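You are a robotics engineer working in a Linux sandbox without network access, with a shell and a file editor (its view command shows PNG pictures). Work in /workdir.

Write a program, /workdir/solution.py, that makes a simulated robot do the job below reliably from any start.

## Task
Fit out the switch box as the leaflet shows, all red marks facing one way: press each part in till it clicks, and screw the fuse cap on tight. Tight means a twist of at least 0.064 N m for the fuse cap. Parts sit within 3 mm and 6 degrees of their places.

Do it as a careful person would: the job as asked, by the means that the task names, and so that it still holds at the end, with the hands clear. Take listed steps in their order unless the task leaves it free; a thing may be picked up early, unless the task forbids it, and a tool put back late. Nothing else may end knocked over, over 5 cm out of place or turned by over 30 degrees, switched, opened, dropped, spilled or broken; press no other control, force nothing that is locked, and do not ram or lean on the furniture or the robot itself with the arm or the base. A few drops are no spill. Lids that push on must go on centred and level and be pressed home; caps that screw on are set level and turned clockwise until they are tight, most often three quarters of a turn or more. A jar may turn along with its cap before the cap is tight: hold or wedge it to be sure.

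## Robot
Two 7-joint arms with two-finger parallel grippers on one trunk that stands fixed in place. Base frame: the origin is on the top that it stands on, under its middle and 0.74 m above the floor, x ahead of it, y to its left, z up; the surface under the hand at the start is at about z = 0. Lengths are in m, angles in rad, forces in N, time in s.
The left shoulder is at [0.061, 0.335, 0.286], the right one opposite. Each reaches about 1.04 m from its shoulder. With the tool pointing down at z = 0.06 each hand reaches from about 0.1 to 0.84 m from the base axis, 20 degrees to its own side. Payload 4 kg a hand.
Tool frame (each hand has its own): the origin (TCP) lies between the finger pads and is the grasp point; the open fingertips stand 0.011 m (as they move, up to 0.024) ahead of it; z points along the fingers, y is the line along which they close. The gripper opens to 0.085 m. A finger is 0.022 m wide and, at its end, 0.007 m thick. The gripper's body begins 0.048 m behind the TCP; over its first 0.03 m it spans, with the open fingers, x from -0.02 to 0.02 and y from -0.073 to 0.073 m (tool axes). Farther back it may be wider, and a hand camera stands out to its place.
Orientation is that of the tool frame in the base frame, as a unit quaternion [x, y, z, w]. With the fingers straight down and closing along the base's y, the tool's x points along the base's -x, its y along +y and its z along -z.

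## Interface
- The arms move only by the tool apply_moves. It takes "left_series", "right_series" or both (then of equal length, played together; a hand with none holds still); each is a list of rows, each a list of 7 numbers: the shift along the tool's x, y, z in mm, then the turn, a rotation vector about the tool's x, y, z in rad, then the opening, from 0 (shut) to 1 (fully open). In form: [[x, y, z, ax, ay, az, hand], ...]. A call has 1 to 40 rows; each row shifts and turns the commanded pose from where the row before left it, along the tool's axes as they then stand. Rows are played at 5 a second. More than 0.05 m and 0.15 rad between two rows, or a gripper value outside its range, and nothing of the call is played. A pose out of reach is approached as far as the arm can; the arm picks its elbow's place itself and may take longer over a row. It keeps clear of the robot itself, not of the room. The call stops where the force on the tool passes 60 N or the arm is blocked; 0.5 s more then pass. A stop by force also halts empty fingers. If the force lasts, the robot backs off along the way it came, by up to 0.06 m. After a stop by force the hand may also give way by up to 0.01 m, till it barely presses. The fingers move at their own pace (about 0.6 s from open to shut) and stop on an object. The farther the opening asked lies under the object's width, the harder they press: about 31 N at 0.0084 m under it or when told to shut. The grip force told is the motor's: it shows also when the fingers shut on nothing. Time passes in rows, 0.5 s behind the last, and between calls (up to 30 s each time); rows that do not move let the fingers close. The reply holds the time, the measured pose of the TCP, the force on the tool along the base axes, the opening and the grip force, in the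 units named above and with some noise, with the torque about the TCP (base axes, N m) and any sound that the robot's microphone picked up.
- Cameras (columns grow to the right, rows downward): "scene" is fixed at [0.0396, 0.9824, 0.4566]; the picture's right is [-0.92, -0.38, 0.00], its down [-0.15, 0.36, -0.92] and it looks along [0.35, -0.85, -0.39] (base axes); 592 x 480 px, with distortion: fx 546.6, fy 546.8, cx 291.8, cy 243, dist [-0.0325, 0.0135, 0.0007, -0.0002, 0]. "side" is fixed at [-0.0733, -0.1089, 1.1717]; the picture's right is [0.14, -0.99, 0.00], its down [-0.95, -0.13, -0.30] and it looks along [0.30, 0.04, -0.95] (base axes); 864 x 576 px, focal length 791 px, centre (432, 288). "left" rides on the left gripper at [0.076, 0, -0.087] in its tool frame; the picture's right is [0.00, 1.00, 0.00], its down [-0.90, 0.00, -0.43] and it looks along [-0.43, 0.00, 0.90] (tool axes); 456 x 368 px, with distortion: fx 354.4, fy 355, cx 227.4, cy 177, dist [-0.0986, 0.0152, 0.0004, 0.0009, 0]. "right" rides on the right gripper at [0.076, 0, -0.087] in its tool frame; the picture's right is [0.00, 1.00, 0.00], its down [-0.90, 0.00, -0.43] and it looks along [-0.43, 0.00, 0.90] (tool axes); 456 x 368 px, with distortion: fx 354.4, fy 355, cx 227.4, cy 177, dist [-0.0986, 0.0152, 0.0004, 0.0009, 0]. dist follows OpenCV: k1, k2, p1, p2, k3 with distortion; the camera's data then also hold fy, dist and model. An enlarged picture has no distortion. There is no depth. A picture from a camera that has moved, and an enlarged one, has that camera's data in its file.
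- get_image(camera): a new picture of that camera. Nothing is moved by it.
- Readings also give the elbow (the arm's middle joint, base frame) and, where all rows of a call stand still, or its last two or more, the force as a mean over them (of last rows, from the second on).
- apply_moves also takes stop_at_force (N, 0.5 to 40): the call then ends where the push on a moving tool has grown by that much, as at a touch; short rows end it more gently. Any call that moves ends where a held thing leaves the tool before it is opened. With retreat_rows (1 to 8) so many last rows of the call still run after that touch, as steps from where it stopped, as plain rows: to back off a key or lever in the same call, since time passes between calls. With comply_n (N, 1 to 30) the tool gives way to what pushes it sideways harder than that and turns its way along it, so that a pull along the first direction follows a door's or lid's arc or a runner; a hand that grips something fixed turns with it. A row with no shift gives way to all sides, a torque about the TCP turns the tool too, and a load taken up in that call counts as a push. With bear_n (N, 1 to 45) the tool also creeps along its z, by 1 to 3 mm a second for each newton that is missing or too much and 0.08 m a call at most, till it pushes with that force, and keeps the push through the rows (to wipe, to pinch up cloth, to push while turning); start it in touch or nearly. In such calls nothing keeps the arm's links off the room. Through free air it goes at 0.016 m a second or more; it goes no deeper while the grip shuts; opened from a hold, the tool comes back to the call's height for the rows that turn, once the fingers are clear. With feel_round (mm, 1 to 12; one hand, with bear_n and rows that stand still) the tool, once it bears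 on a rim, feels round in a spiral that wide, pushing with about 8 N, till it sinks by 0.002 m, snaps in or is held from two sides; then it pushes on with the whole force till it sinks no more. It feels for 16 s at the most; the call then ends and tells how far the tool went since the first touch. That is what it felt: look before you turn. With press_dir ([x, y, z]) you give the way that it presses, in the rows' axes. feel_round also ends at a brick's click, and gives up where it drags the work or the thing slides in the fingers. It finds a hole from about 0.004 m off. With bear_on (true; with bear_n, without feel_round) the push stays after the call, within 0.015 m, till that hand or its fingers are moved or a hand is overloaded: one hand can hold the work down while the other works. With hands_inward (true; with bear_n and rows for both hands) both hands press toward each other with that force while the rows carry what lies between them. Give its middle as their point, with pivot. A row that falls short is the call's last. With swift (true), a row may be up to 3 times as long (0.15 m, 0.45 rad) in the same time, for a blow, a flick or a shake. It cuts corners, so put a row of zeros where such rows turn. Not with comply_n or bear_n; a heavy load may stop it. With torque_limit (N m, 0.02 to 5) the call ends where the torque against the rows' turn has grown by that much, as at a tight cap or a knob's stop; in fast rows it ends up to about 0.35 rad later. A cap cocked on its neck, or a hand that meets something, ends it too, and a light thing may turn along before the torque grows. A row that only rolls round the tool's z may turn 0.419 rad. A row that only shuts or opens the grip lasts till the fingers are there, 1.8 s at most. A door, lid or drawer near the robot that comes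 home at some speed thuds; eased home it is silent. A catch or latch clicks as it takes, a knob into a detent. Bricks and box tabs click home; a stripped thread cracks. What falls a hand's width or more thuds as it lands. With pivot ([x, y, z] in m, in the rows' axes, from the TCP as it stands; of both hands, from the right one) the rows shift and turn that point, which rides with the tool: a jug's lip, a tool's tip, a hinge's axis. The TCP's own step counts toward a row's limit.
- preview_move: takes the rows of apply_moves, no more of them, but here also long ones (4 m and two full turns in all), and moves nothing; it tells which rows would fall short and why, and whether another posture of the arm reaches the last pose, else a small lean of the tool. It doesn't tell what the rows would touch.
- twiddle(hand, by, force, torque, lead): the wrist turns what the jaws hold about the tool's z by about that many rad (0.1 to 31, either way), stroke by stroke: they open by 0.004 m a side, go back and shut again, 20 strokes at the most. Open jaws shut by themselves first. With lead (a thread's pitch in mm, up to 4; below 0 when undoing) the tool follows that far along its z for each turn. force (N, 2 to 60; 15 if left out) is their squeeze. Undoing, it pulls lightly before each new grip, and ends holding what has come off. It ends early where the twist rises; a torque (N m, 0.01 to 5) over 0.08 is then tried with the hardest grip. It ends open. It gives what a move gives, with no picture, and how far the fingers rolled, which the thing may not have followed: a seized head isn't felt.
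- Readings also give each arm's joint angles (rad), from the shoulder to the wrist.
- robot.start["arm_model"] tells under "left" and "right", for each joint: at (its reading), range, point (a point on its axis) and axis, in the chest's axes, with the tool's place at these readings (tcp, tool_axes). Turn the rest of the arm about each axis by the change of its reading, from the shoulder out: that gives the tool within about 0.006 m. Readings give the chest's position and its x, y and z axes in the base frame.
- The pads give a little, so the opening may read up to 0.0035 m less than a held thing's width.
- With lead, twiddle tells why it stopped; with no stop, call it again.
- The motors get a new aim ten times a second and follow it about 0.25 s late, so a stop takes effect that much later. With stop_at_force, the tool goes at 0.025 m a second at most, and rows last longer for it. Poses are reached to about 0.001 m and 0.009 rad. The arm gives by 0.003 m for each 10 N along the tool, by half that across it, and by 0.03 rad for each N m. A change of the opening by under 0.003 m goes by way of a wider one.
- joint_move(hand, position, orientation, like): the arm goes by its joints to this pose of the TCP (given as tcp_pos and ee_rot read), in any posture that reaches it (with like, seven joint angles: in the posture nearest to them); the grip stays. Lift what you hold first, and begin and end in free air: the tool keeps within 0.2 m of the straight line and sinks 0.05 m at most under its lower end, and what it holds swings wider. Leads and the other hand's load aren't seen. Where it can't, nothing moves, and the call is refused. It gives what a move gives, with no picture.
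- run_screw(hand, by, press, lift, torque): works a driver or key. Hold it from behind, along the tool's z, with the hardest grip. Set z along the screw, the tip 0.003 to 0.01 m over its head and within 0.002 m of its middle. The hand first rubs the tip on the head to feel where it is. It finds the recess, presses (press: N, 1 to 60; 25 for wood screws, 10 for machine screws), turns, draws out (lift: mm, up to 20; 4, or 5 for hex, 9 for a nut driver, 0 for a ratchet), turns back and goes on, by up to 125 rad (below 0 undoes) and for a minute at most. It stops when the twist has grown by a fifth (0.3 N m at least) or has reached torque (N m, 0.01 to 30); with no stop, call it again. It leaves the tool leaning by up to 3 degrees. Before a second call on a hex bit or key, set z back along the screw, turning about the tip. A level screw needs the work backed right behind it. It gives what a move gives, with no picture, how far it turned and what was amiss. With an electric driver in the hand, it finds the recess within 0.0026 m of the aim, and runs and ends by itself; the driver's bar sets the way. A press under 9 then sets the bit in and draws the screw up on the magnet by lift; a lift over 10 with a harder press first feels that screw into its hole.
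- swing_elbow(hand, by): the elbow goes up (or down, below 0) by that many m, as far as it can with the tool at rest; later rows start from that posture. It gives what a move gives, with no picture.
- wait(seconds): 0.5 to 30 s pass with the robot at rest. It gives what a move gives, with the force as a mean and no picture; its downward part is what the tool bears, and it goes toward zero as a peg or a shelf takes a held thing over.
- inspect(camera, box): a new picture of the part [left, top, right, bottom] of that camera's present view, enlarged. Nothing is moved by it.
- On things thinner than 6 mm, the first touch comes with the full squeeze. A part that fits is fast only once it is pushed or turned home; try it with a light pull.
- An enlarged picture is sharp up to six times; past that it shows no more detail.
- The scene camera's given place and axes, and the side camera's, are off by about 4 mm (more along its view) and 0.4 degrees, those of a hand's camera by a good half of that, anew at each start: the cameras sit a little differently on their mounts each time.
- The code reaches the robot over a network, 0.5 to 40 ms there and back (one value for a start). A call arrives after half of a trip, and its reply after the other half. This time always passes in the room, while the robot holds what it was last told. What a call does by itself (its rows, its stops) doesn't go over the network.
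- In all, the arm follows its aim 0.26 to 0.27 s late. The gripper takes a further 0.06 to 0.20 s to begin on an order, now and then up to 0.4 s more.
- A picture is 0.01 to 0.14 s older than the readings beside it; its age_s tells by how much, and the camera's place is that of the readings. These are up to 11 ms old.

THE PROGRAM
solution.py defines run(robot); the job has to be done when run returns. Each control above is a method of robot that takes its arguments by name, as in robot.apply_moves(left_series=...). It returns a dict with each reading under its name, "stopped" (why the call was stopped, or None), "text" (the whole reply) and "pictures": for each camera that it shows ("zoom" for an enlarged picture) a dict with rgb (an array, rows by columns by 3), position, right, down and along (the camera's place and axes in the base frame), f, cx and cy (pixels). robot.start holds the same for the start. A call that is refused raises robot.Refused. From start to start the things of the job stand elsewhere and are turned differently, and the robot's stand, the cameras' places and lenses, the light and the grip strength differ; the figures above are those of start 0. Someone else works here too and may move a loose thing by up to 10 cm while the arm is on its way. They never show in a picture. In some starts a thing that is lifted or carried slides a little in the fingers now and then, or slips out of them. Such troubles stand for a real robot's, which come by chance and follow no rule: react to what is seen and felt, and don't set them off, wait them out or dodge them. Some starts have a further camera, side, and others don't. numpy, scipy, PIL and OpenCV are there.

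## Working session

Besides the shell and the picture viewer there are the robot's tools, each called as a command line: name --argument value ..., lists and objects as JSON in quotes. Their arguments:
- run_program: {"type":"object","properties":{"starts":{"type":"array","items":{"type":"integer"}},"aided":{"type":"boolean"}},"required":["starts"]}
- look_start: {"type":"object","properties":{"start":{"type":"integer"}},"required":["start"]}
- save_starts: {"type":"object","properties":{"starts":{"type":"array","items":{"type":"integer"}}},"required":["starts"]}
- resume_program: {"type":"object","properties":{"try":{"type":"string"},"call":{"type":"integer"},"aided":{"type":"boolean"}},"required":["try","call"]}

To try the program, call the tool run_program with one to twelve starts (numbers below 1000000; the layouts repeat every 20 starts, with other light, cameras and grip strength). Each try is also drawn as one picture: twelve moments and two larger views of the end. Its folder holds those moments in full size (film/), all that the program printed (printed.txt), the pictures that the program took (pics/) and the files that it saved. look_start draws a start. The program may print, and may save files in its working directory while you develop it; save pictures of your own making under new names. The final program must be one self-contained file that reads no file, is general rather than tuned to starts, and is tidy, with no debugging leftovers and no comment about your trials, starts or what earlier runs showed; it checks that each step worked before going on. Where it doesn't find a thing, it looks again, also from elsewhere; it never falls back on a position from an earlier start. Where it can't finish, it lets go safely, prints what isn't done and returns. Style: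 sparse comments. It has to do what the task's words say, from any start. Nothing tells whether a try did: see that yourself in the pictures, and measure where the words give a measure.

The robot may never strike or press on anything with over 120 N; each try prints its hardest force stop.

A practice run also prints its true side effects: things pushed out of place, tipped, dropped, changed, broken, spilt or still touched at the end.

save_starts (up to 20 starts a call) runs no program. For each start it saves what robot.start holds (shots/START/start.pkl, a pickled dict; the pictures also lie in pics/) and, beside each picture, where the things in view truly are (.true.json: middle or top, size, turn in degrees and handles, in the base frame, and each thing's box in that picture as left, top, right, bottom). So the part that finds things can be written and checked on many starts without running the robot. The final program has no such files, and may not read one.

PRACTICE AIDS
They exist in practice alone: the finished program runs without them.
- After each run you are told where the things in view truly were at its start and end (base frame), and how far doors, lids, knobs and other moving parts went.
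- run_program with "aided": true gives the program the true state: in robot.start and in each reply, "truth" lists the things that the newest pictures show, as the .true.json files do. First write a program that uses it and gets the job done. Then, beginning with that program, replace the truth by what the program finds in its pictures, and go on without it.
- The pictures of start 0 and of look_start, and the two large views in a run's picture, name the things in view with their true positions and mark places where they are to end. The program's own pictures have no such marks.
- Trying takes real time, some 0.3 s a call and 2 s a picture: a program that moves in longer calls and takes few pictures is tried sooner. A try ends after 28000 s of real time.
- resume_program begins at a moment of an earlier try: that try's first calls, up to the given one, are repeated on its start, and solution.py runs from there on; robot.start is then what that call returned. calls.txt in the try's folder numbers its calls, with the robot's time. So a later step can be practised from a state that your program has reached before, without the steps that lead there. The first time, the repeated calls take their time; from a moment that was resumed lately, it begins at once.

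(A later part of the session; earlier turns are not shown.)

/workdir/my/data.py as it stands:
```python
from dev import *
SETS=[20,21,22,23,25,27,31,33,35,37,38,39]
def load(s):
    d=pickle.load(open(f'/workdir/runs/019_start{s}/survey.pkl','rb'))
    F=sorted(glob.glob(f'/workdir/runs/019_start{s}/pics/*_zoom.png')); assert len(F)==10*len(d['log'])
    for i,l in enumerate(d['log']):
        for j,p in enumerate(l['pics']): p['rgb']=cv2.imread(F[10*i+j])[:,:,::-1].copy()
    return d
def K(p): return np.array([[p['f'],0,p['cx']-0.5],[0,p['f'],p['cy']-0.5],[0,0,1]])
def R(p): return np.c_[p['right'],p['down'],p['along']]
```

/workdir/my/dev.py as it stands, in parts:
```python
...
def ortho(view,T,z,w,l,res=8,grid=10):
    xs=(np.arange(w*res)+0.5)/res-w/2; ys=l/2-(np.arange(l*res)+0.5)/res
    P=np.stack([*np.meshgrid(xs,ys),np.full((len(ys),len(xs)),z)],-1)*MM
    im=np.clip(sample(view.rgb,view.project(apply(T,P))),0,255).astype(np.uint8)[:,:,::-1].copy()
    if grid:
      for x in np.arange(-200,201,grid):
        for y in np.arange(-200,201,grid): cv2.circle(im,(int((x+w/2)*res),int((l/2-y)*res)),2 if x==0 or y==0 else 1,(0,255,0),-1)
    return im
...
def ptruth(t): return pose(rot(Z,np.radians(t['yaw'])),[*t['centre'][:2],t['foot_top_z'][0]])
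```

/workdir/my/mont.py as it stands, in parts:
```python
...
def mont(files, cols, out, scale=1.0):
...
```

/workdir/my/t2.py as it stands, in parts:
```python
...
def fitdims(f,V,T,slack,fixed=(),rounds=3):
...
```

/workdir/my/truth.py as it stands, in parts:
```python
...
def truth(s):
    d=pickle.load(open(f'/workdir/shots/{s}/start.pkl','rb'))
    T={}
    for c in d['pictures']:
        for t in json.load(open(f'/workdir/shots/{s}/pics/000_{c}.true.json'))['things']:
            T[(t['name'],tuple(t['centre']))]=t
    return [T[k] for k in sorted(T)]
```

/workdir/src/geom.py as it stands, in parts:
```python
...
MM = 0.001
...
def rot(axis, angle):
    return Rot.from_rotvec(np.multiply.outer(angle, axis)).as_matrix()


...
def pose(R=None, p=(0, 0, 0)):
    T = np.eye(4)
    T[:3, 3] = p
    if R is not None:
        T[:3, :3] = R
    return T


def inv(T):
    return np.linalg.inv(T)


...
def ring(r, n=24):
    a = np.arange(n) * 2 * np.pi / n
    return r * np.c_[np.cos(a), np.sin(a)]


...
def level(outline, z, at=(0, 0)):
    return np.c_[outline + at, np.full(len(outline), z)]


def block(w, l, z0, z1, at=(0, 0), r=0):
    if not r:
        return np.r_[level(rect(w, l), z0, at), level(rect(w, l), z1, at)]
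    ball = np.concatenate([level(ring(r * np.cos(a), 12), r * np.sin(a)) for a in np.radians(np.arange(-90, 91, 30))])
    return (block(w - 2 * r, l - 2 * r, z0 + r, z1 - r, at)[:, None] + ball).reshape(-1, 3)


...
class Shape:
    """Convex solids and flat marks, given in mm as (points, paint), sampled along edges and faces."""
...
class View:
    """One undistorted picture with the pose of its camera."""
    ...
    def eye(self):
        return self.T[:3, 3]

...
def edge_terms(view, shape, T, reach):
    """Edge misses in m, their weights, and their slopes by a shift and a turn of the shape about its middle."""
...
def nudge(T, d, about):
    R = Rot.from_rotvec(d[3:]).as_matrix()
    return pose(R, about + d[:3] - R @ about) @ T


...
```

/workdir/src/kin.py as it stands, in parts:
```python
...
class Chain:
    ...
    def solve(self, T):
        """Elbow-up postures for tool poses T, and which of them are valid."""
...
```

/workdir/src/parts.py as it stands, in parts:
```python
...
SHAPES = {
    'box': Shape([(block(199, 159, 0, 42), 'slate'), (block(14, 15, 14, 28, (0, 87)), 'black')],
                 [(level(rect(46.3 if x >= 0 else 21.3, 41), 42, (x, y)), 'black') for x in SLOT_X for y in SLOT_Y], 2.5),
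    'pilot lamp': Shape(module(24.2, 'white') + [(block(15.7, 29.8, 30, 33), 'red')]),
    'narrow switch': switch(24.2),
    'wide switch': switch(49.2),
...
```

View /workdir/start0/pics/000_scene.png

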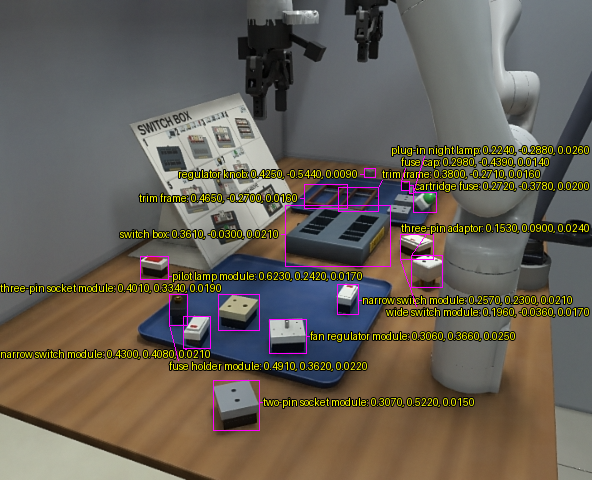

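View /workdir/start0/pics/000_side.png

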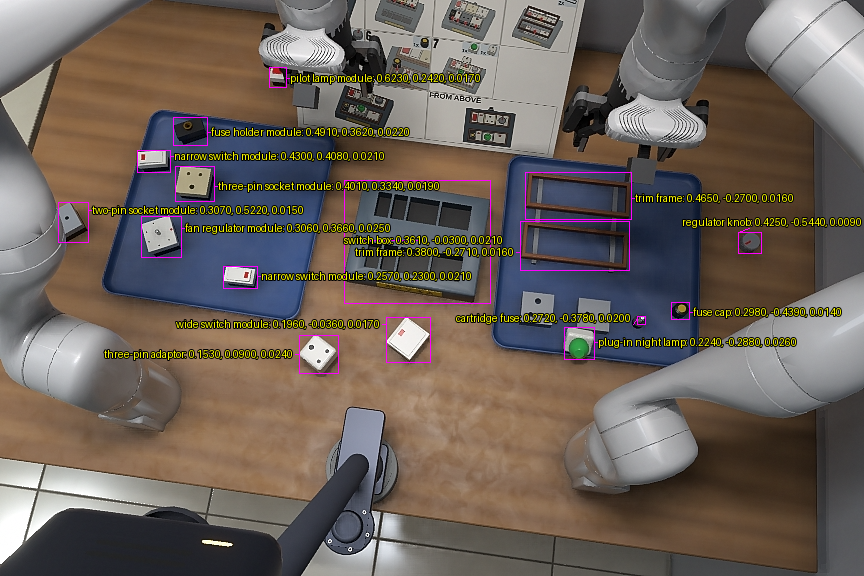

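```bash
cd /workdir/my && python3 -c "
from data import *
ims=[]
for s in (20,25,38):
    d=load(s)
    ims+=[l['pics'][0]['rgb'][:,:,::-1] for l in d['log']]+[d['start']['pictures']['scene']['rgb'][:373,:456,::-1]]
mont(ims,4,'m1.png',1.0)
"
```

```text
(no output)
```

View /workdir/my/m1.png

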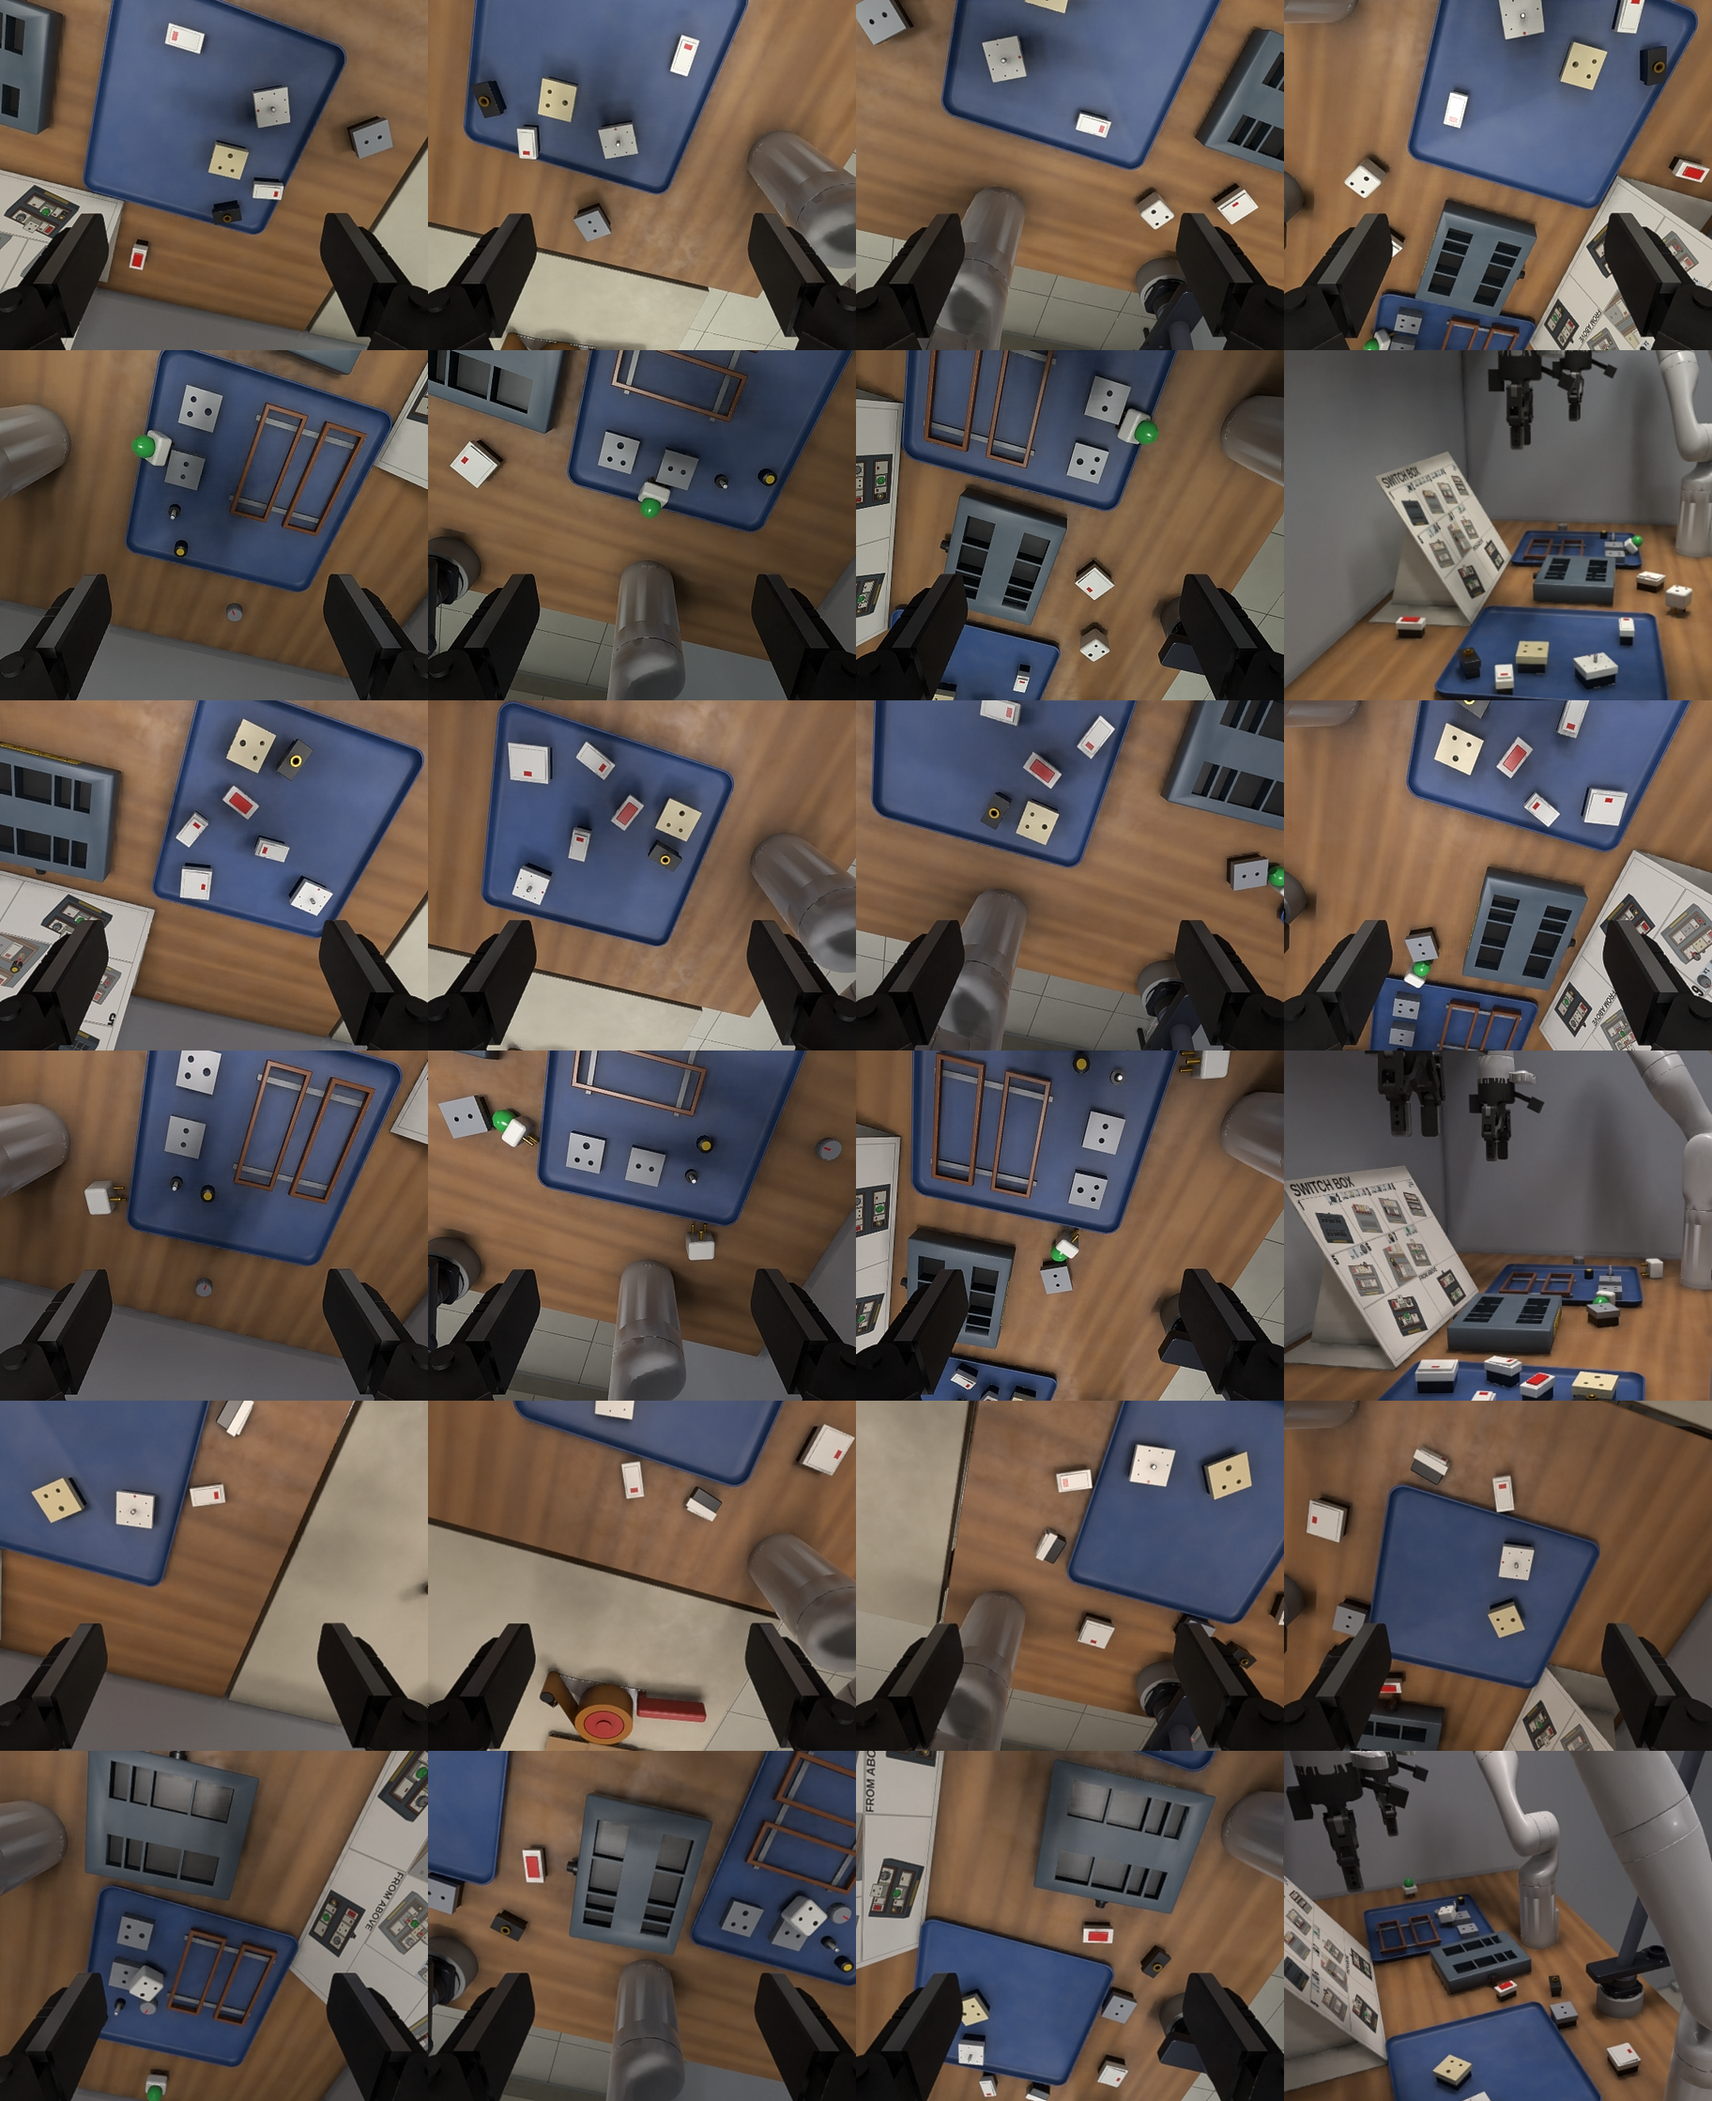

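```bash
cd /workdir/my && cat >> data.py <<'EOF'
KIND={'cartridge fuse':'fuse','switch box':'box','pilot lamp module':'pilot lamp','narrow switch module':'narrow switch','three-pin socket module':'three-pin socket','fan regulator module':'fan regulator','fuse holder module':'fuse holder','two-pin socket module':'two-pin socket','wide switch module':'wide switch','trim frame':'frame','regulator knob':'knob','fuse cap':'fuse cap','three-pin adaptor':'adaptor','plug-in night lamp':'night lamp'}
def things(s):
    out=[]
    for t in truth(s%20):
        if t['name'] in KIND:
            T=ptruth(t)
            if t['name']=='switch box': T=T@pose(p=[0,-0.008,0])
            out.append((KIND[t['name']],T,t))
    return out
def hires(l,k=3):
    p=l['pics'][0]; h,w=p['rgb'].shape[:2]
    q=dict(p,f=p['f']*k,cx=p['cx']*k,cy=p['cy']*k); im=cv2.resize(p['rgb'],None,fx=k,fy=k,interpolation=cv2.INTER_CUBIC)
    for t in l['pics'][1:]:
        H=K(q)@R(q).T@R(t)@np.linalg.inv(K(t))
        m=cv2.warpPerspective(np.ones(t['rgb'].shape[:2],np.uint8),H,im.shape[1::-1],flags=cv2.INTER_NEAREST)
        m=cv2.erode(m,np.ones((5,5),np.uint8))>0
        im[m]=cv2.warpPerspective(t['rgb'],H,im.shape[1::-1],flags=cv2.INTER_CUBIC)[m]
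    q['rgb']=im; return q
EOF
python3 -c "
from data import *
d=load(25); l=d['log'][5]
print({k:v for k,v in l['pics'][0].items() if k!='rgb'}); print({k:v for k,v in l['pics'][1].items() if k!='rgb'})
cv2.imwrite('m1.png',hires(l)['rgb'][:,:,::-1])
"
```

```text
{'position': array([ 0.372, -0.227,  0.447]), 'right': array([ 0.295, -0.956,  0.001]), 'down': array([-0.865, -0.266,  0.426]), 'along': array([-0.407, -0.126, -0.905]), 'f': 329.7, 'cx': 227.9, 'cy': 180.7, 'age_s': 0.021}
{'position': array([ 0.372, -0.228,  0.447]), 'right': array([ 0.295, -0.956,  0.001]), 'down': array([-0.865, -0.266,  0.426]), 'along': array([-0.407, -0.126, -0.905]), 'f': 937.4, 'cx': 645.9, 'cy': 504.9, 'age_s': 0.018}
```

View /workdir/my/m1.png

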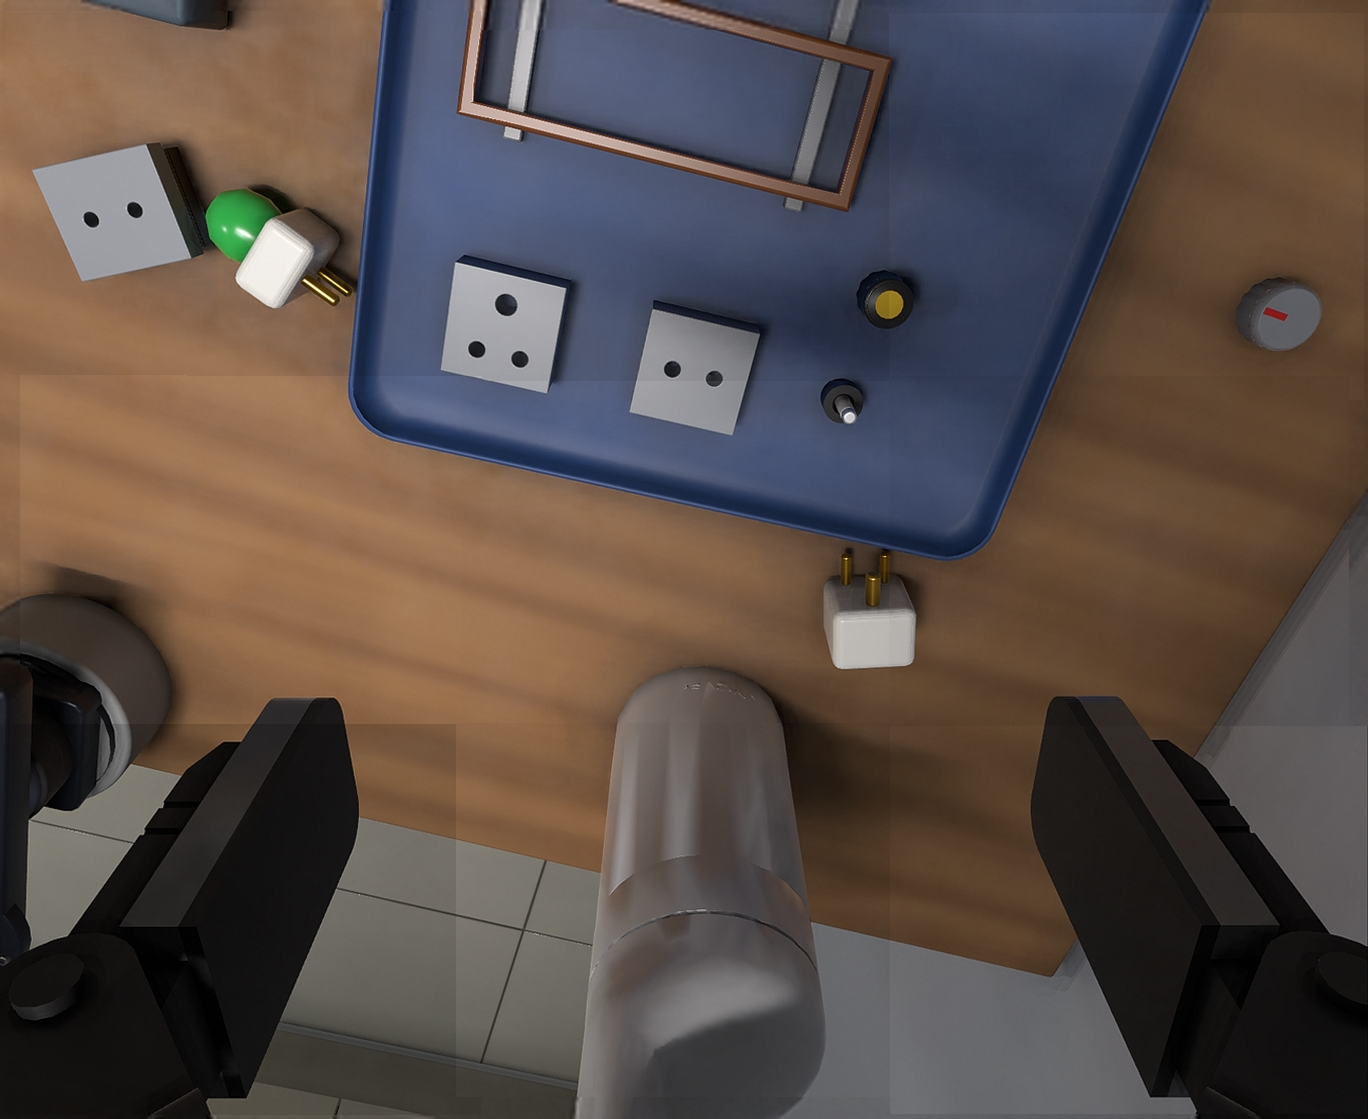

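```bash
cd /workdir/my && cat t2.py | head -60; cat > t6.py <<'EOF'
from data import *
from parts import *
# stands: triangulate by ortho at several heights
d=load(25)
V=[View(hires(d['log'][i])) for i in (4,5,6)]
ims=[]
for z in (16,20,24):
    for v in V:
        ims.append(ortho(v,pose(p=[0.27,-0.27,0]),z,130,200,res=3,grid=10))
mont(ims,9,'m1.png',0.55)
for t in truth(5): print(t['name'],t['centre'],t['size'],t['yaw'],t['tilt'],t['foot_top_z'])
for s in range(20):
    print(s,[(t['name'][-7:],t['tilt'],t['foot_top_z']) for t in truth(s) if 'adaptor' in t['name'] or 'night' in t['name'] or 'knob' in t['name'] or 'cap' in t['name'] or 'cartr' in t['name'] or 'frame' in t['name']])
EOF
python3 t6.py
```

```text
from dev import *
from scipy.optimize import minimize
def boxm(sw=21.4,sl=41.2,ry=42.5,W=199,L=159,h=42,pitch=25):
    return Shape([(block(W,L,0,h),'slate')],[(level(rect(sw+w,sl),h,(x*pitch,y)),'black') for x,w in((-2.5,0),(-1.5,0),(0,25),(2,25)) for y in (ry,-ry)],step=2.5)
def mod(W,L,h,bw,bl,fz,paint):
    return [(block(W,L,fz,h),paint),(block(bw,bl,0,fz),'black')]
def pilot(W=24.2,L=44.8,h=30,bw=20.4,bl=40.4,fz=20,lw=16,ll=30,lh=33):
    return Shape(mod(W,L,h,bw,bl,fz,'white')+[(block(lw,ll,h,lh),'red')])
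def sw(W,L,h,bw,bl,fz,rw,rl,h0,h1,mw,ml,my):
    r=block(rw,rl,h-1,h0); f=lambda y:h0+(h1-h0)*(y/rl+0.5)
    r[4:,2]=f(r[4:,1]); m=level(rect(mw,ml),0,(0,my)); m[:,2]=f(m[:,1])
    return Shape(mod(W,L,h,bw,bl,fz,'white')+[(r,'white')],[(m,'red')])
def narrow(W=24.2,L=44.8,h=30,bw=20.4,bl=40.4,fz=20,rw=19,rl=36,h0=30.5,h1=34,mw=10,ml=6,my=12): return sw(W,L,h,bw,bl,fz,rw,rl,h0,h1,mw,ml,my)
def wide(W=49.2,L=44.8,h=30,bw=45.4,bl=40.4,fz=20,rw=44,rl=36,h0=30.5,h1=34,mw=10,ml=6,my=12): return sw(W,L,h,bw,bl,fz,rw,rl,h0,h1,mw,ml,my)
def s3(W=49.2,L=45,h=30,bw=45.4,bl=40.4,fz=20,r1=3.9,y1=10,r2=2.9,x2=9.5,y2=-11):
    return Shape(mod(W,L,h,bw,bl,fz,'cream'),[(level(ring(r,16),h,a),'hole') for r,a in((r1,(0,y1)),(r2,(x2,y2)),(r2,(-x2,y2)))])
def s2(W=49.2,L=45,h=30,bw=45.4,bl=40.4,fz=20,r2=2.9,x2=9.5,y2=0):
    return Shape(mod(W,L,h,bw,bl,fz,'grey'),[(level(ring(r,16),h,a),'hole') for r,a in((r2,(x2,y2)),(r2,(-x2,y2)))])
def fan(W=49.2,L=45,h=30,bw=45.4,bl=40.4,fz=20,rs=3,hs=41,rr=1.8,yr=19.5,rd=1,R=19.5,sy=0):
    return Shape(mod(W,L,h,bw,bl,fz,'white')+[(lathe((rs,h),(rs,hs-0.5),at=(0,sy)),'grey')],[(level(ring(rr,12),h,(0,yr)),'red')]+[(level(ring(rd,8),h,R*np.array([np.sin(a),np.cos(a)])),'hole') for a in np.radians([-150,-100,-50,50,100,150])])
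def holder(W=24.2,L=45,h=30,bw=20.4,bl=40.4,fz=20,r=6,hr=36,ri=3.8,y=0):
    return Shape(mod(W,L,h,bw,bl,fz,'black')+[(lathe((r,h),(r,hr),at=(0,y)),'brass')],[(level(ring(ri,16),hr,(0,y)),'hole')])
def frame(W=163,L=59,t=6,h=10):
    return Shape([(block(W,t,0,h,(0,s*(L-t)/2)),'brown') for s in(1,-1)]+[(block(t,L-t,0,h-0.2,(s*(W-t)/2,0)),'brown') for s in(1,-1)],step=2)
def knob(r=14.8,h=16.5,rt=13.5,mw=3,ml=11,my=7):
    return Shape([(lathe((r,0),(r,h-1.5),(rt,h),n=32),'grey')],[(level(rect(mw,ml),h+0.4,(0,my)),'red')])
def cap(r=11,h=20,rt=9,hs=18.5,ry=6):
    return Shape([(lathe((r,0),(r,hs),(rt,h),n=32),'black')],[(level(ring(ry,16),h,(0,0)),'yellow')])
def adaptor(W=40,L=42,z0=18,h=48,r=2.5,r1=3.5,y1=10,r2=2.6,x2=9.5,y2=-11,p1=3.5,p2=2.5):
    return Shape([(block(W,L,z0,h,r=r),'white')]+[(lathe((p,0),(p,z0),at=a,n=12),'brass') for p,a in((p1,(0,y1)),(p2,(x2,y2)),(p2,(-x2,y2)))],[(level(ring(r,16),h,a),'hole') for r,a in((r1,(0,y1)),(r2,(x2,y2)),(r2,(-x2,y2)))])
def lamp(W=40,L=34,z0=16,h=36,r=2.5,x2=9.5,p2=2.5,r0=13,r1=14,z1=46,r2=11,z2=56,r3=6.5,z3=61):
    return Shape([(block(W,L,z0,h,r=r),'white'),(lathe((r0,h),(r1,z1),(r2,z2),(r3,z3)),'green')]+[(lathe((p2,0),(p2,z0),at=a,n=12),'brass') for a in((x2,0),(-x2,0))])
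def stand(r=9,h=12,ri=4.2): return Shape([(lathe((r,0),(r,h)),'black')],[(level(ring(ri,16),h),'hole')])
def fuse(r=3,h=32): return Shape([(lathe((r,13),(r,h-.5),n=16),'white')])
import inspect as I
def score(m,V,T):
    s=0;n=0
    for v in V:
        i,P,uv,nr,seen=v.outline(m,T)
        if not hasattr(v,'b'): v.b=cv2.GaussianBlur(v.rgb,(0,0),1.0)
        a,b=sample(v.b,(uv+nr)[None])[0],sample(v.b,(uv-nr)[None])[0]
        s+=(np.sqrt(np.linalg.norm(a-b,axis=1))*seen).sum(); n+=seen.sum()
    return s/n
def fitdims(f,V,T,slack,fixed=(),rounds=3):
    p={k:v.default for k,v in I.signature(f).parameters.items()}
    for rnd,st in enumerate((0.5,0.25,0.12)[:rounds]):
        T=refine(f(**p),V,T,slack)
        for k in p:
            if k in fixed: continue
            c=p[k]+st*np.arange(-3,4)*(0.1 if k=='pitch' else 1); sc=[score(f(**{**p,k:x}),V,T) for x in c]
            p[k]=round(float(c[np.argmax(sc)]),2)
    T=refine(f(**p),V,T,slack)
    print(f.__name__,p,'|',T[:3,3]*1000,round(yawof(T),1),round(tiltof(T),2),np.round(support(f(**p),V,T),2))
    return f(**p),T
if __name__=='__main__':
    fs=sorted(glob.glob('/workdir/runs/005_start4/pics/*zoom.png')); TT=truth(4)
    g=lambda n,k=0:[t for t in TT if t['name'].startswith(n)][k]
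    V=[View(loadpic(f)) for f in fs[:4]]
    T=ptruth([t for t in TT if t['name']=='switch box'][0])@pose(None,[0,-0.008,0])
    T,mount=calibrate(boxm(),V,T,[.01,.01,1e-4,1e-4,1e-4,.1])
cartridge fuse [0.265, -0.334, 0.02] [0.006, 0.006, 0.032] -86.0 0 [0.004, 0.036]
fan regulator module [0.419, 0.475, 0.025] [0.049, 0.045, 0.041] 82.0 0 [0.004, 0.045]
fuse cap [0.314, -0.335, 0.014] [0.022, 0.022, 0.02] 55.0 0 [0.004, 0.024]
fuse holder module [0.239, 0.368, 0.022] [0.024, 0.045, 0.036] 75.0 0 [0.004, 0.04]
narrow switch module [0.363, 0.386, 0.021] [0.024, 0.045, 0.034] -178.0 0 [0.004, 0.038]
narrow switch module [0.367, 0.267, 0.021] [0.024, 0.045, 0.034] 68.0 0 [0.004, 0.038]
pilot lamp module [0.31, 0.32, 0.021] [0.024, 0.045, 0.033] 159.0 0 [0.004, 0.037]
plug-in night lamp [0.259, -0.083, 0.02] [0.04, 0.034, 0.061] -112.0 90 [0.0, 0.04]
regulator knob [0.358, -0.506, 0.009] [0.03, 0.03, 0.017] -1.0 0 [0.0, 0.017]
switch box [0.416, 0.059, 0.021] [0.2, 0.176, 0.042] -86.0 0 [0.0, 0.042]
three-pin adaptor [0.173, -0.382, 0.021] [0.04, 0.042, 0.048] -70.0 90 [0.0, 0.042]
three-pin socket module [0.24, 0.309, 0.019] [0.049, 0.045, 0.03] 173.0 0 [0.004, 0.034]
trim frame [0.368, -0.222, 0.016] [0.163, 0.059, 0.01] -86.0 0 [0.011, 0.022]
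trim frame [0.452, -0.217, 0.016] [0.163, 0.059, 0.01] -86.0 0 [0.011, 0.022]
two-pin socket module [0.256, -0.019, 0.015] [0.049, 0.045, 0.03] -62.0 0 [0.0, 0.03]
wide switch module [0.448, 0.296, 0.021] [0.049, 0.045, 0.034] 11.0 0 [0.004, 0.038]
0 [('ge fuse', 0, [0.004, 0.036]), ('use cap', 0, [0.004, 0.024]), ('ht lamp', 47, [-0.007, 0.06]), ('or knob', 0, [0.0, 0.017]), ('adaptor', 0, [0.0, 0.048]), ('m frame', 0, [0.011, 0.022]), ('m frame', 0, [0.011, 0.022])]
1 [('use cap', 0, [0.0, 0.02]), ('ht lamp', 38, [-0.006, 0.064]), ('or knob', 0, [0.0, 0.017]), ('adaptor', 0, [0.0, 0.048]), ('m frame', 0, [0.011, 0.022]), ('m frame', 0, [0.011, 0.022])]
2 [('use cap', 0, [0.004, 0.024]), ('ht lamp', 0, [0.0, 0.061]), ('or knob', 0, [0.0, 0.017]), ('adaptor', 0, [0.0, 0.048]), ('m frame', 0, [0.011, 0.022]), ('m frame', 0, [0.011, 0.022])]
3 [('ge fuse', 0, [0.004, 0.036]), ('use cap', 0, [0.0, 0.02]), ('ht lamp', 12, [0.0, 0.07]), ('or knob', 0, [0.0, 0.017]), ('adaptor', 9, [0.001, 0.057]), ('m frame', 0, [0.011, 0.022]), ('m frame', 0, [0.011, 0.022])]
4 [('ge fuse', 0, [0.004, 0.036]), ('use cap', 0, [0.004, 0.024]), ('ht lamp', 0, [0.004, 0.065]), ('or knob', 0, [0.004, 0.021]), ('adaptor', 0, [0.004, 0.052]), ('m frame', 0, [0.011, 0.022]), ('m frame', 0, [0.011, 0.022])]
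5 [('ge fuse', 0, [0.004, 0.036]), ('use cap', 0, [0.004, 0.024]), ('ht lamp', 90, [0.0, 0.04]), ('or knob', 0, [0.0, 0.017]), ('adaptor', 90, [0.0, 0.042]), ('m frame', 0, [0.011, 0.022]), ('m frame', 0, [0.011, 0.022])]
6 [('ge fuse', 0, [0.004, 0.036]), ('use cap', 0, [0.004, 0.024]), ('ht lamp', 0, [0.004, 0.065]), ('or knob', 0, [0.0, 0.017]), ('adaptor', 0, [0.0, 0.048]), ('m frame', 0, [0.011, 0.022]), ('m frame', 0, [0.011, 0.022])]
7 [('use cap', 0, [0.0, 0.02]), ('ht lamp', 0, [0.0, 0.061]), ('or knob', 0, [0.0, 0.017]), ('adaptor', 0, [0.0, 0.048]), ('m frame', 0, [0.011, 0.022]), ('m frame', 0, [0.011, 0.022])]
8 [('ge fuse', 0, [0.004, 0.036]), ('use cap', 0, [0.004, 0.024]), ('ht lamp', 0, [0.0, 0.061]), ('or knob', 0, [0.0, 0.017]), ('adaptor', 0, [0.0, 0.048]), ('m frame', 0, [0.011, 0.022]), ('m frame', 0, [0.011, 0.022])]
9 [('ge fuse', 0, [0.004, 0.036]), ('use cap', 0, [0.0, 0.02]), ('ht lamp', 0, [0.004, 0.065]), ('or knob', 0, [0.0, 0.017]), ('adaptor', 0, [0.0, 0.048]), ('m frame', 0, [0.011, 0.022]), ('m frame', 0, [0.011, 0.022])]
10 [('ge fuse', 0, [0.004, 0.036]), ('use cap', 0, [0.0, 0.02]), ('ht lamp', 0, [0.0, 0.061]), ('or knob', 0, [0.0, 0.017]), ('adaptor', 0, [0.004, 0.052]), ('m frame', 0, [0.011, 0.022]), ('m frame', 0, [0.011, 0.022])]
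11 [('use cap', 0, [0.004, 0.024]), ('ht lamp', 0, [0.0, 0.061]), ('or knob', 0, [0.0, 0.017]), ('adaptor', 0, [0.004, 0.052]), ('m frame', 0, [0.011, 0.022]), ('m frame', 0, [0.011, 0.022])]
12 [('ge fuse', 0, [0.004, 0.036]), ('use cap', 0, [0.004, 0.024]), ('ht lamp', 0, [0.0, 0.061]), ('or knob', 0, [0.0, 0.017]), ('adaptor', 0, [0.0, 0.048]), ('m frame', 0, [0.011, 0.022]), ('m frame', 0, [0.011, 0.022])]
13 [('ge fuse', 0, [0.004, 0.036]), ('use cap', 0, [0.0, 0.02]), ('ht lamp', 0, [0.0, 0.061]), ('or knob', 0, [0.0, 0.017]), ('adaptor', 10, [-0.001, 0.053]), ('m frame', 0, [0.011, 0.022]), ('m frame', 0, [0.011, 0.022])]
14 [('ge fuse', 0, [0.004, 0.036]), ('use cap', 0, [0.004, 0.024]), ('ht lamp', 0, [0.0, 0.061]), ('or knob', 0, [0.0, 0.017]), ('adaptor', 0, [0.0, 0.048]), ('m frame', 0, [0.011, 0.022]), ('m frame', 0, [0.011, 0.022])]
15 [('ge fuse', 0, [0.004, 0.036]), ('use cap', 0, [0.0, 0.02]), ('ht lamp', 0, [0.0, 0.061]), ('or knob', 0, [0.004, 0.021]), ('adaptor', 0, [0.0, 0.048]), ('m frame', 0, [0.011, 0.022]), ('m frame', 0, [0.011, 0.022])]
16 [('use cap', 0, [0.004, 0.024]), ('ht lamp', 0, [0.0, 0.061]), ('or knob', 0, [0.0, 0.017]), ('adaptor', 0, [0.004, 0.052]), ('m frame', 0, [0.011, 0.022]), ('m frame', 0, [0.011, 0.022])]
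17 [('ge fuse', 0, [0.004, 0.036]), ('use cap', 0, [0.004, 0.024]), ('ht lamp', 90, [0.004, 0.038]), ('or knob', 0, [0.004, 0.021]), ('adaptor', 0, [0.0, 0.048]), ('m frame', 0, [0.011, 0.022]), ('m frame', 0, [0.011, 0.022])]
18 [('use cap', 0, [0.004, 0.024]), ('ht lamp', 0, [0.0, 0.061]), ('or knob', 0, [0.004, 0.021]), ('adaptor', 11, [0.002, 0.058]), ('m frame', 0, [0.011, 0.022]), ('m frame', 0, [0.011, 0.022])]
19 [('ge fuse', 0, [0.004, 0.036]), ('use cap', 0, [0.004, 0.024]), ('ht lamp', 0, [0.0, 0.061]), ('or knob', 0, [0.0, 0.017]), ('adaptor', 0, [0.0, 0.048]), ('m frame', 0, [0.011, 0.022]), ('m frame', 0, [0.011, 0.022])]
```

View /workdir/my/m1.png

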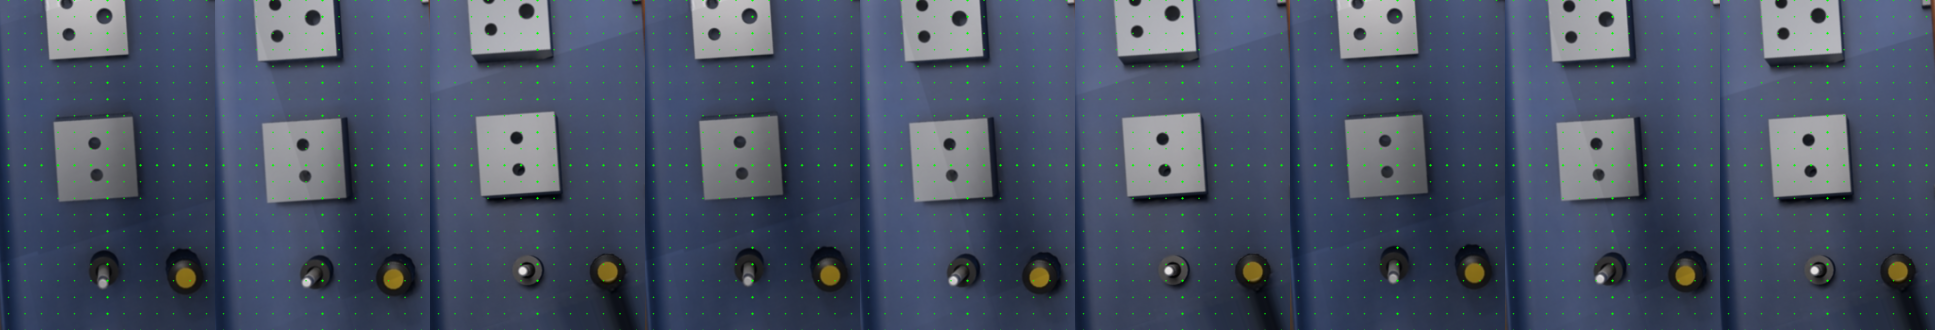

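```bash
cd /workdir/my && cat > t6.py <<'EOF'
from data import *
from parts import *
import time
def cal(s):
    d=load(s); out={}
    TT=[(k,T) for k,T,t in things(s) if t['tilt']==0 and k not in('fuse','fuse cap','knob','night lamp')]
    for h in ('left','right'):
        V=[View(hires(l)) for l in d['log'] if l['hand']==h]
        mount=np.eye(4); off=np.zeros(6)
        for reach in np.array([5,4,3,2,1.5,1,.7])*MM:
            rows=[]
            for v in V:
                v.T=v.given@mount
                for k,T in TT:
                    _,P,pull,miss,sure,seen=edge_terms(v,SHAPES[k],T,reach)
                    if len(P): R=v.T[:3,:3]; rows.append((np.c_[-pull@R,-np.cross(P-v.eye,pull)@R],miss,sure*seen))
            J,miss,sure=(np.concatenate(v) for v in zip(*rows)); x=np.zeros(6); prior=np.diag(1/np.square([.004]*3+[.007]*3))
            for width in (1,.5,.35):
                w=sure/(1+((miss-J@x)/(width*reach))**2)**2/(1.5*reach)**2
                x=np.linalg.solve(J.T*w@J+prior,J.T*w@miss-prior@off)
            off+=x; mount=mount@nudge(np.eye(4),x,np.zeros(3))
        out[h]=mount; print(s,h,off[:3]*1000,np.degrees(off[3:]))
    return out
M={s:cal(s) for s in SETS}
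pickle.dump(M,open('mounts.pkl','wb'))
for s in range(20): print(s,[(t['name'][:12],t['centre'],t['size'],t['yaw']) for t in truth(s) if t['name'] not in KIND])
EOF
time python3 t6.py
```

```text
20 left [-0.428  2.661 -0.   ] [ 0.117  0.264 -0.01 ]
20 right [-2.176  1.818 -5.663] [0.423 0.091 0.354]
21 left [ 2.08  -1.002  3.27 ] [0.108 0.053 0.511]
21 right [ 0.694 -0.379 -2.206] [ 0.105 -0.163  0.161]
22 left [ 0.417 -2.599 -4.013] [-0.234 -0.131  0.157]
22 right [1.566 0.04  2.214] [-0.249 -0.173  0.061]
23 left [-0.21  -0.719  1.784] [-0.02   0.099 -0.009]
23 right [ 1.042 -0.502 -2.056] [-0.05  -0.273  0.018]
25 left [ 1.178 -0.39   0.61 ] [ 0.124 -0.202 -0.071]
25 right [ 1.681  0.068 -1.186] [ 0.079 -0.435 -0.174]
27 left [ 1.11  -0.085  4.597] [ 0.211  0.203 -0.018]
27 right [ 1.715  1.805 -0.803] [ 0.039 -0.153 -0.284]
31 left [-0.172 -1.039  2.413] [-0.04   0.066 -0.308]
31 right [-1.691 -1.519 -2.742] [ 0.075  0.552 -0.091]
33 left [ 0.661 -1.899  2.198] [-0.139 -0.085  0.401]
33 right [ 0.679 -0.723 -2.6  ] [-0.115 -0.072  0.076]
35 left [-3.671 -0.82   0.962] [-0.243  0.271  0.156]
35 right [-2.379  3.764  0.419] [ 0.161 -0.177  0.014]
37 left [1.183 0.775 0.067] [-0.137 -0.166  0.078]
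37 right [ 0.961  2.132 -3.803] [-0.078 -0.057  0.2  ]
38 left [ 0.764 -0.346 -3.084] [0.164 0.087 0.102]
38 right [-1.402  0.049  2.721] [-0.029  0.099  0.006]
39 left [-1.841 -0.601  2.205] [-0.148 -0.038 -0.055]
39 right [-1.375 -1.061  1.14 ] [-0.319  0.456  0.238]
0 []
1 [('blue parts t', [0.371, -0.22, 0.012], [0.31, 0.32, 0.023], -90.0)]
2 [('switch box l', [0.579, -0.004, 0.133], [0.42, 0.193, 0.265], -90.0)]
3 []
4 []
5 []
6 []
7 [('blue parts t', [0.371, 0.44, 0.008], [0.31, 0.32, 0.016], -90.0)]
8 []
9 []
10 []
11 [('blue parts t', [0.352, -0.4, 0.012], [0.31, 0.32, 0.023], -87.0)]
12 []
13 []
14 []
15 []
16 [('blue parts t', [0.371, -0.27, 0.012], [0.31, 0.32, 0.023], -90.0)]
17 []
18 [('blue parts t', [0.321, -0.52, 0.012], [0.31, 0.32, 0.023], -90.0)]
19 []
real	0m21.489s
user	0m26.124s
sys	0m1.051s
```

```bash
cd /workdir/my && cat >> data.py <<'EOF'
def views(s,d=None,hand=None):
    d=d or load(s); M=pickle.load(open('/workdir/my/mounts.pkl','rb'))[s]
    return [View(hires(l),M[l['hand']]) for l in d['log'] if hand in (None,l['hand'])]
EOF
cat > t7.py <<'EOF'
from data import *
from parts import *
from t2 import fitdims
V=views(25,hand='right')
def st2(W=50,L=48,h=19,r=3.4,x=9.55,y=0): return Shape([(block(W,L,0,h),'grey')],[(level(ring(r,16),h,(s*x,y)),'hole') for s in (1,-1)])
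def st3(W=50,L=48,h=19,r=3.4,x=9.55,y=-11.1,r1=4.4,y1=11.1): return Shape([(block(W,L,0,h),'grey')],[(level(ring(r,16),h,(s*x,y)),'hole') for s in (1,-1)]+[(level(ring(r1,16),h,(0,y1)),'hole')])
FL=[.01,.01,1e-4,1e-4,1e-4,.1]
fitdims(st2,V,pose(rot(Z,np.radians(-86)),[0.262,-0.266,0.004]),FL)
fitdims(st3,V,pose(rot(Z,np.radians(-86)),[0.257,-0.181,0.004]),FL)
ims=[ortho(v,pose(rot(Z,np.radians(-86)),[0.365,-0.22,0]),z,380,380,res=2,grid=10) for z in (11,16) for v in V]
mont(ims,3,'m1.png',0.8)
EOF
time python3 t7.py
```

```text
st2 {'W': 49.64, 'L': 47.5, 'h': 19.24, 'r': 3.65, 'x': 10.55, 'y': -0.13} | [ 261.303 -265.726    4.035] -86.1 0.0 [  0.87 894.26]
st3 {'W': 49.51, 'L': 47.38, 'h': 20.36, 'r': 3.65, 'x': 10.06, 'y': -10.97, 'r1': 4.52, 'y1': 10.98} | [ 255.732 -181.343    3.966] -86.2 0.0 [  0.78 888.56]
real	0m10.273s
user	0m10.466s
sys	0m0.235s
```

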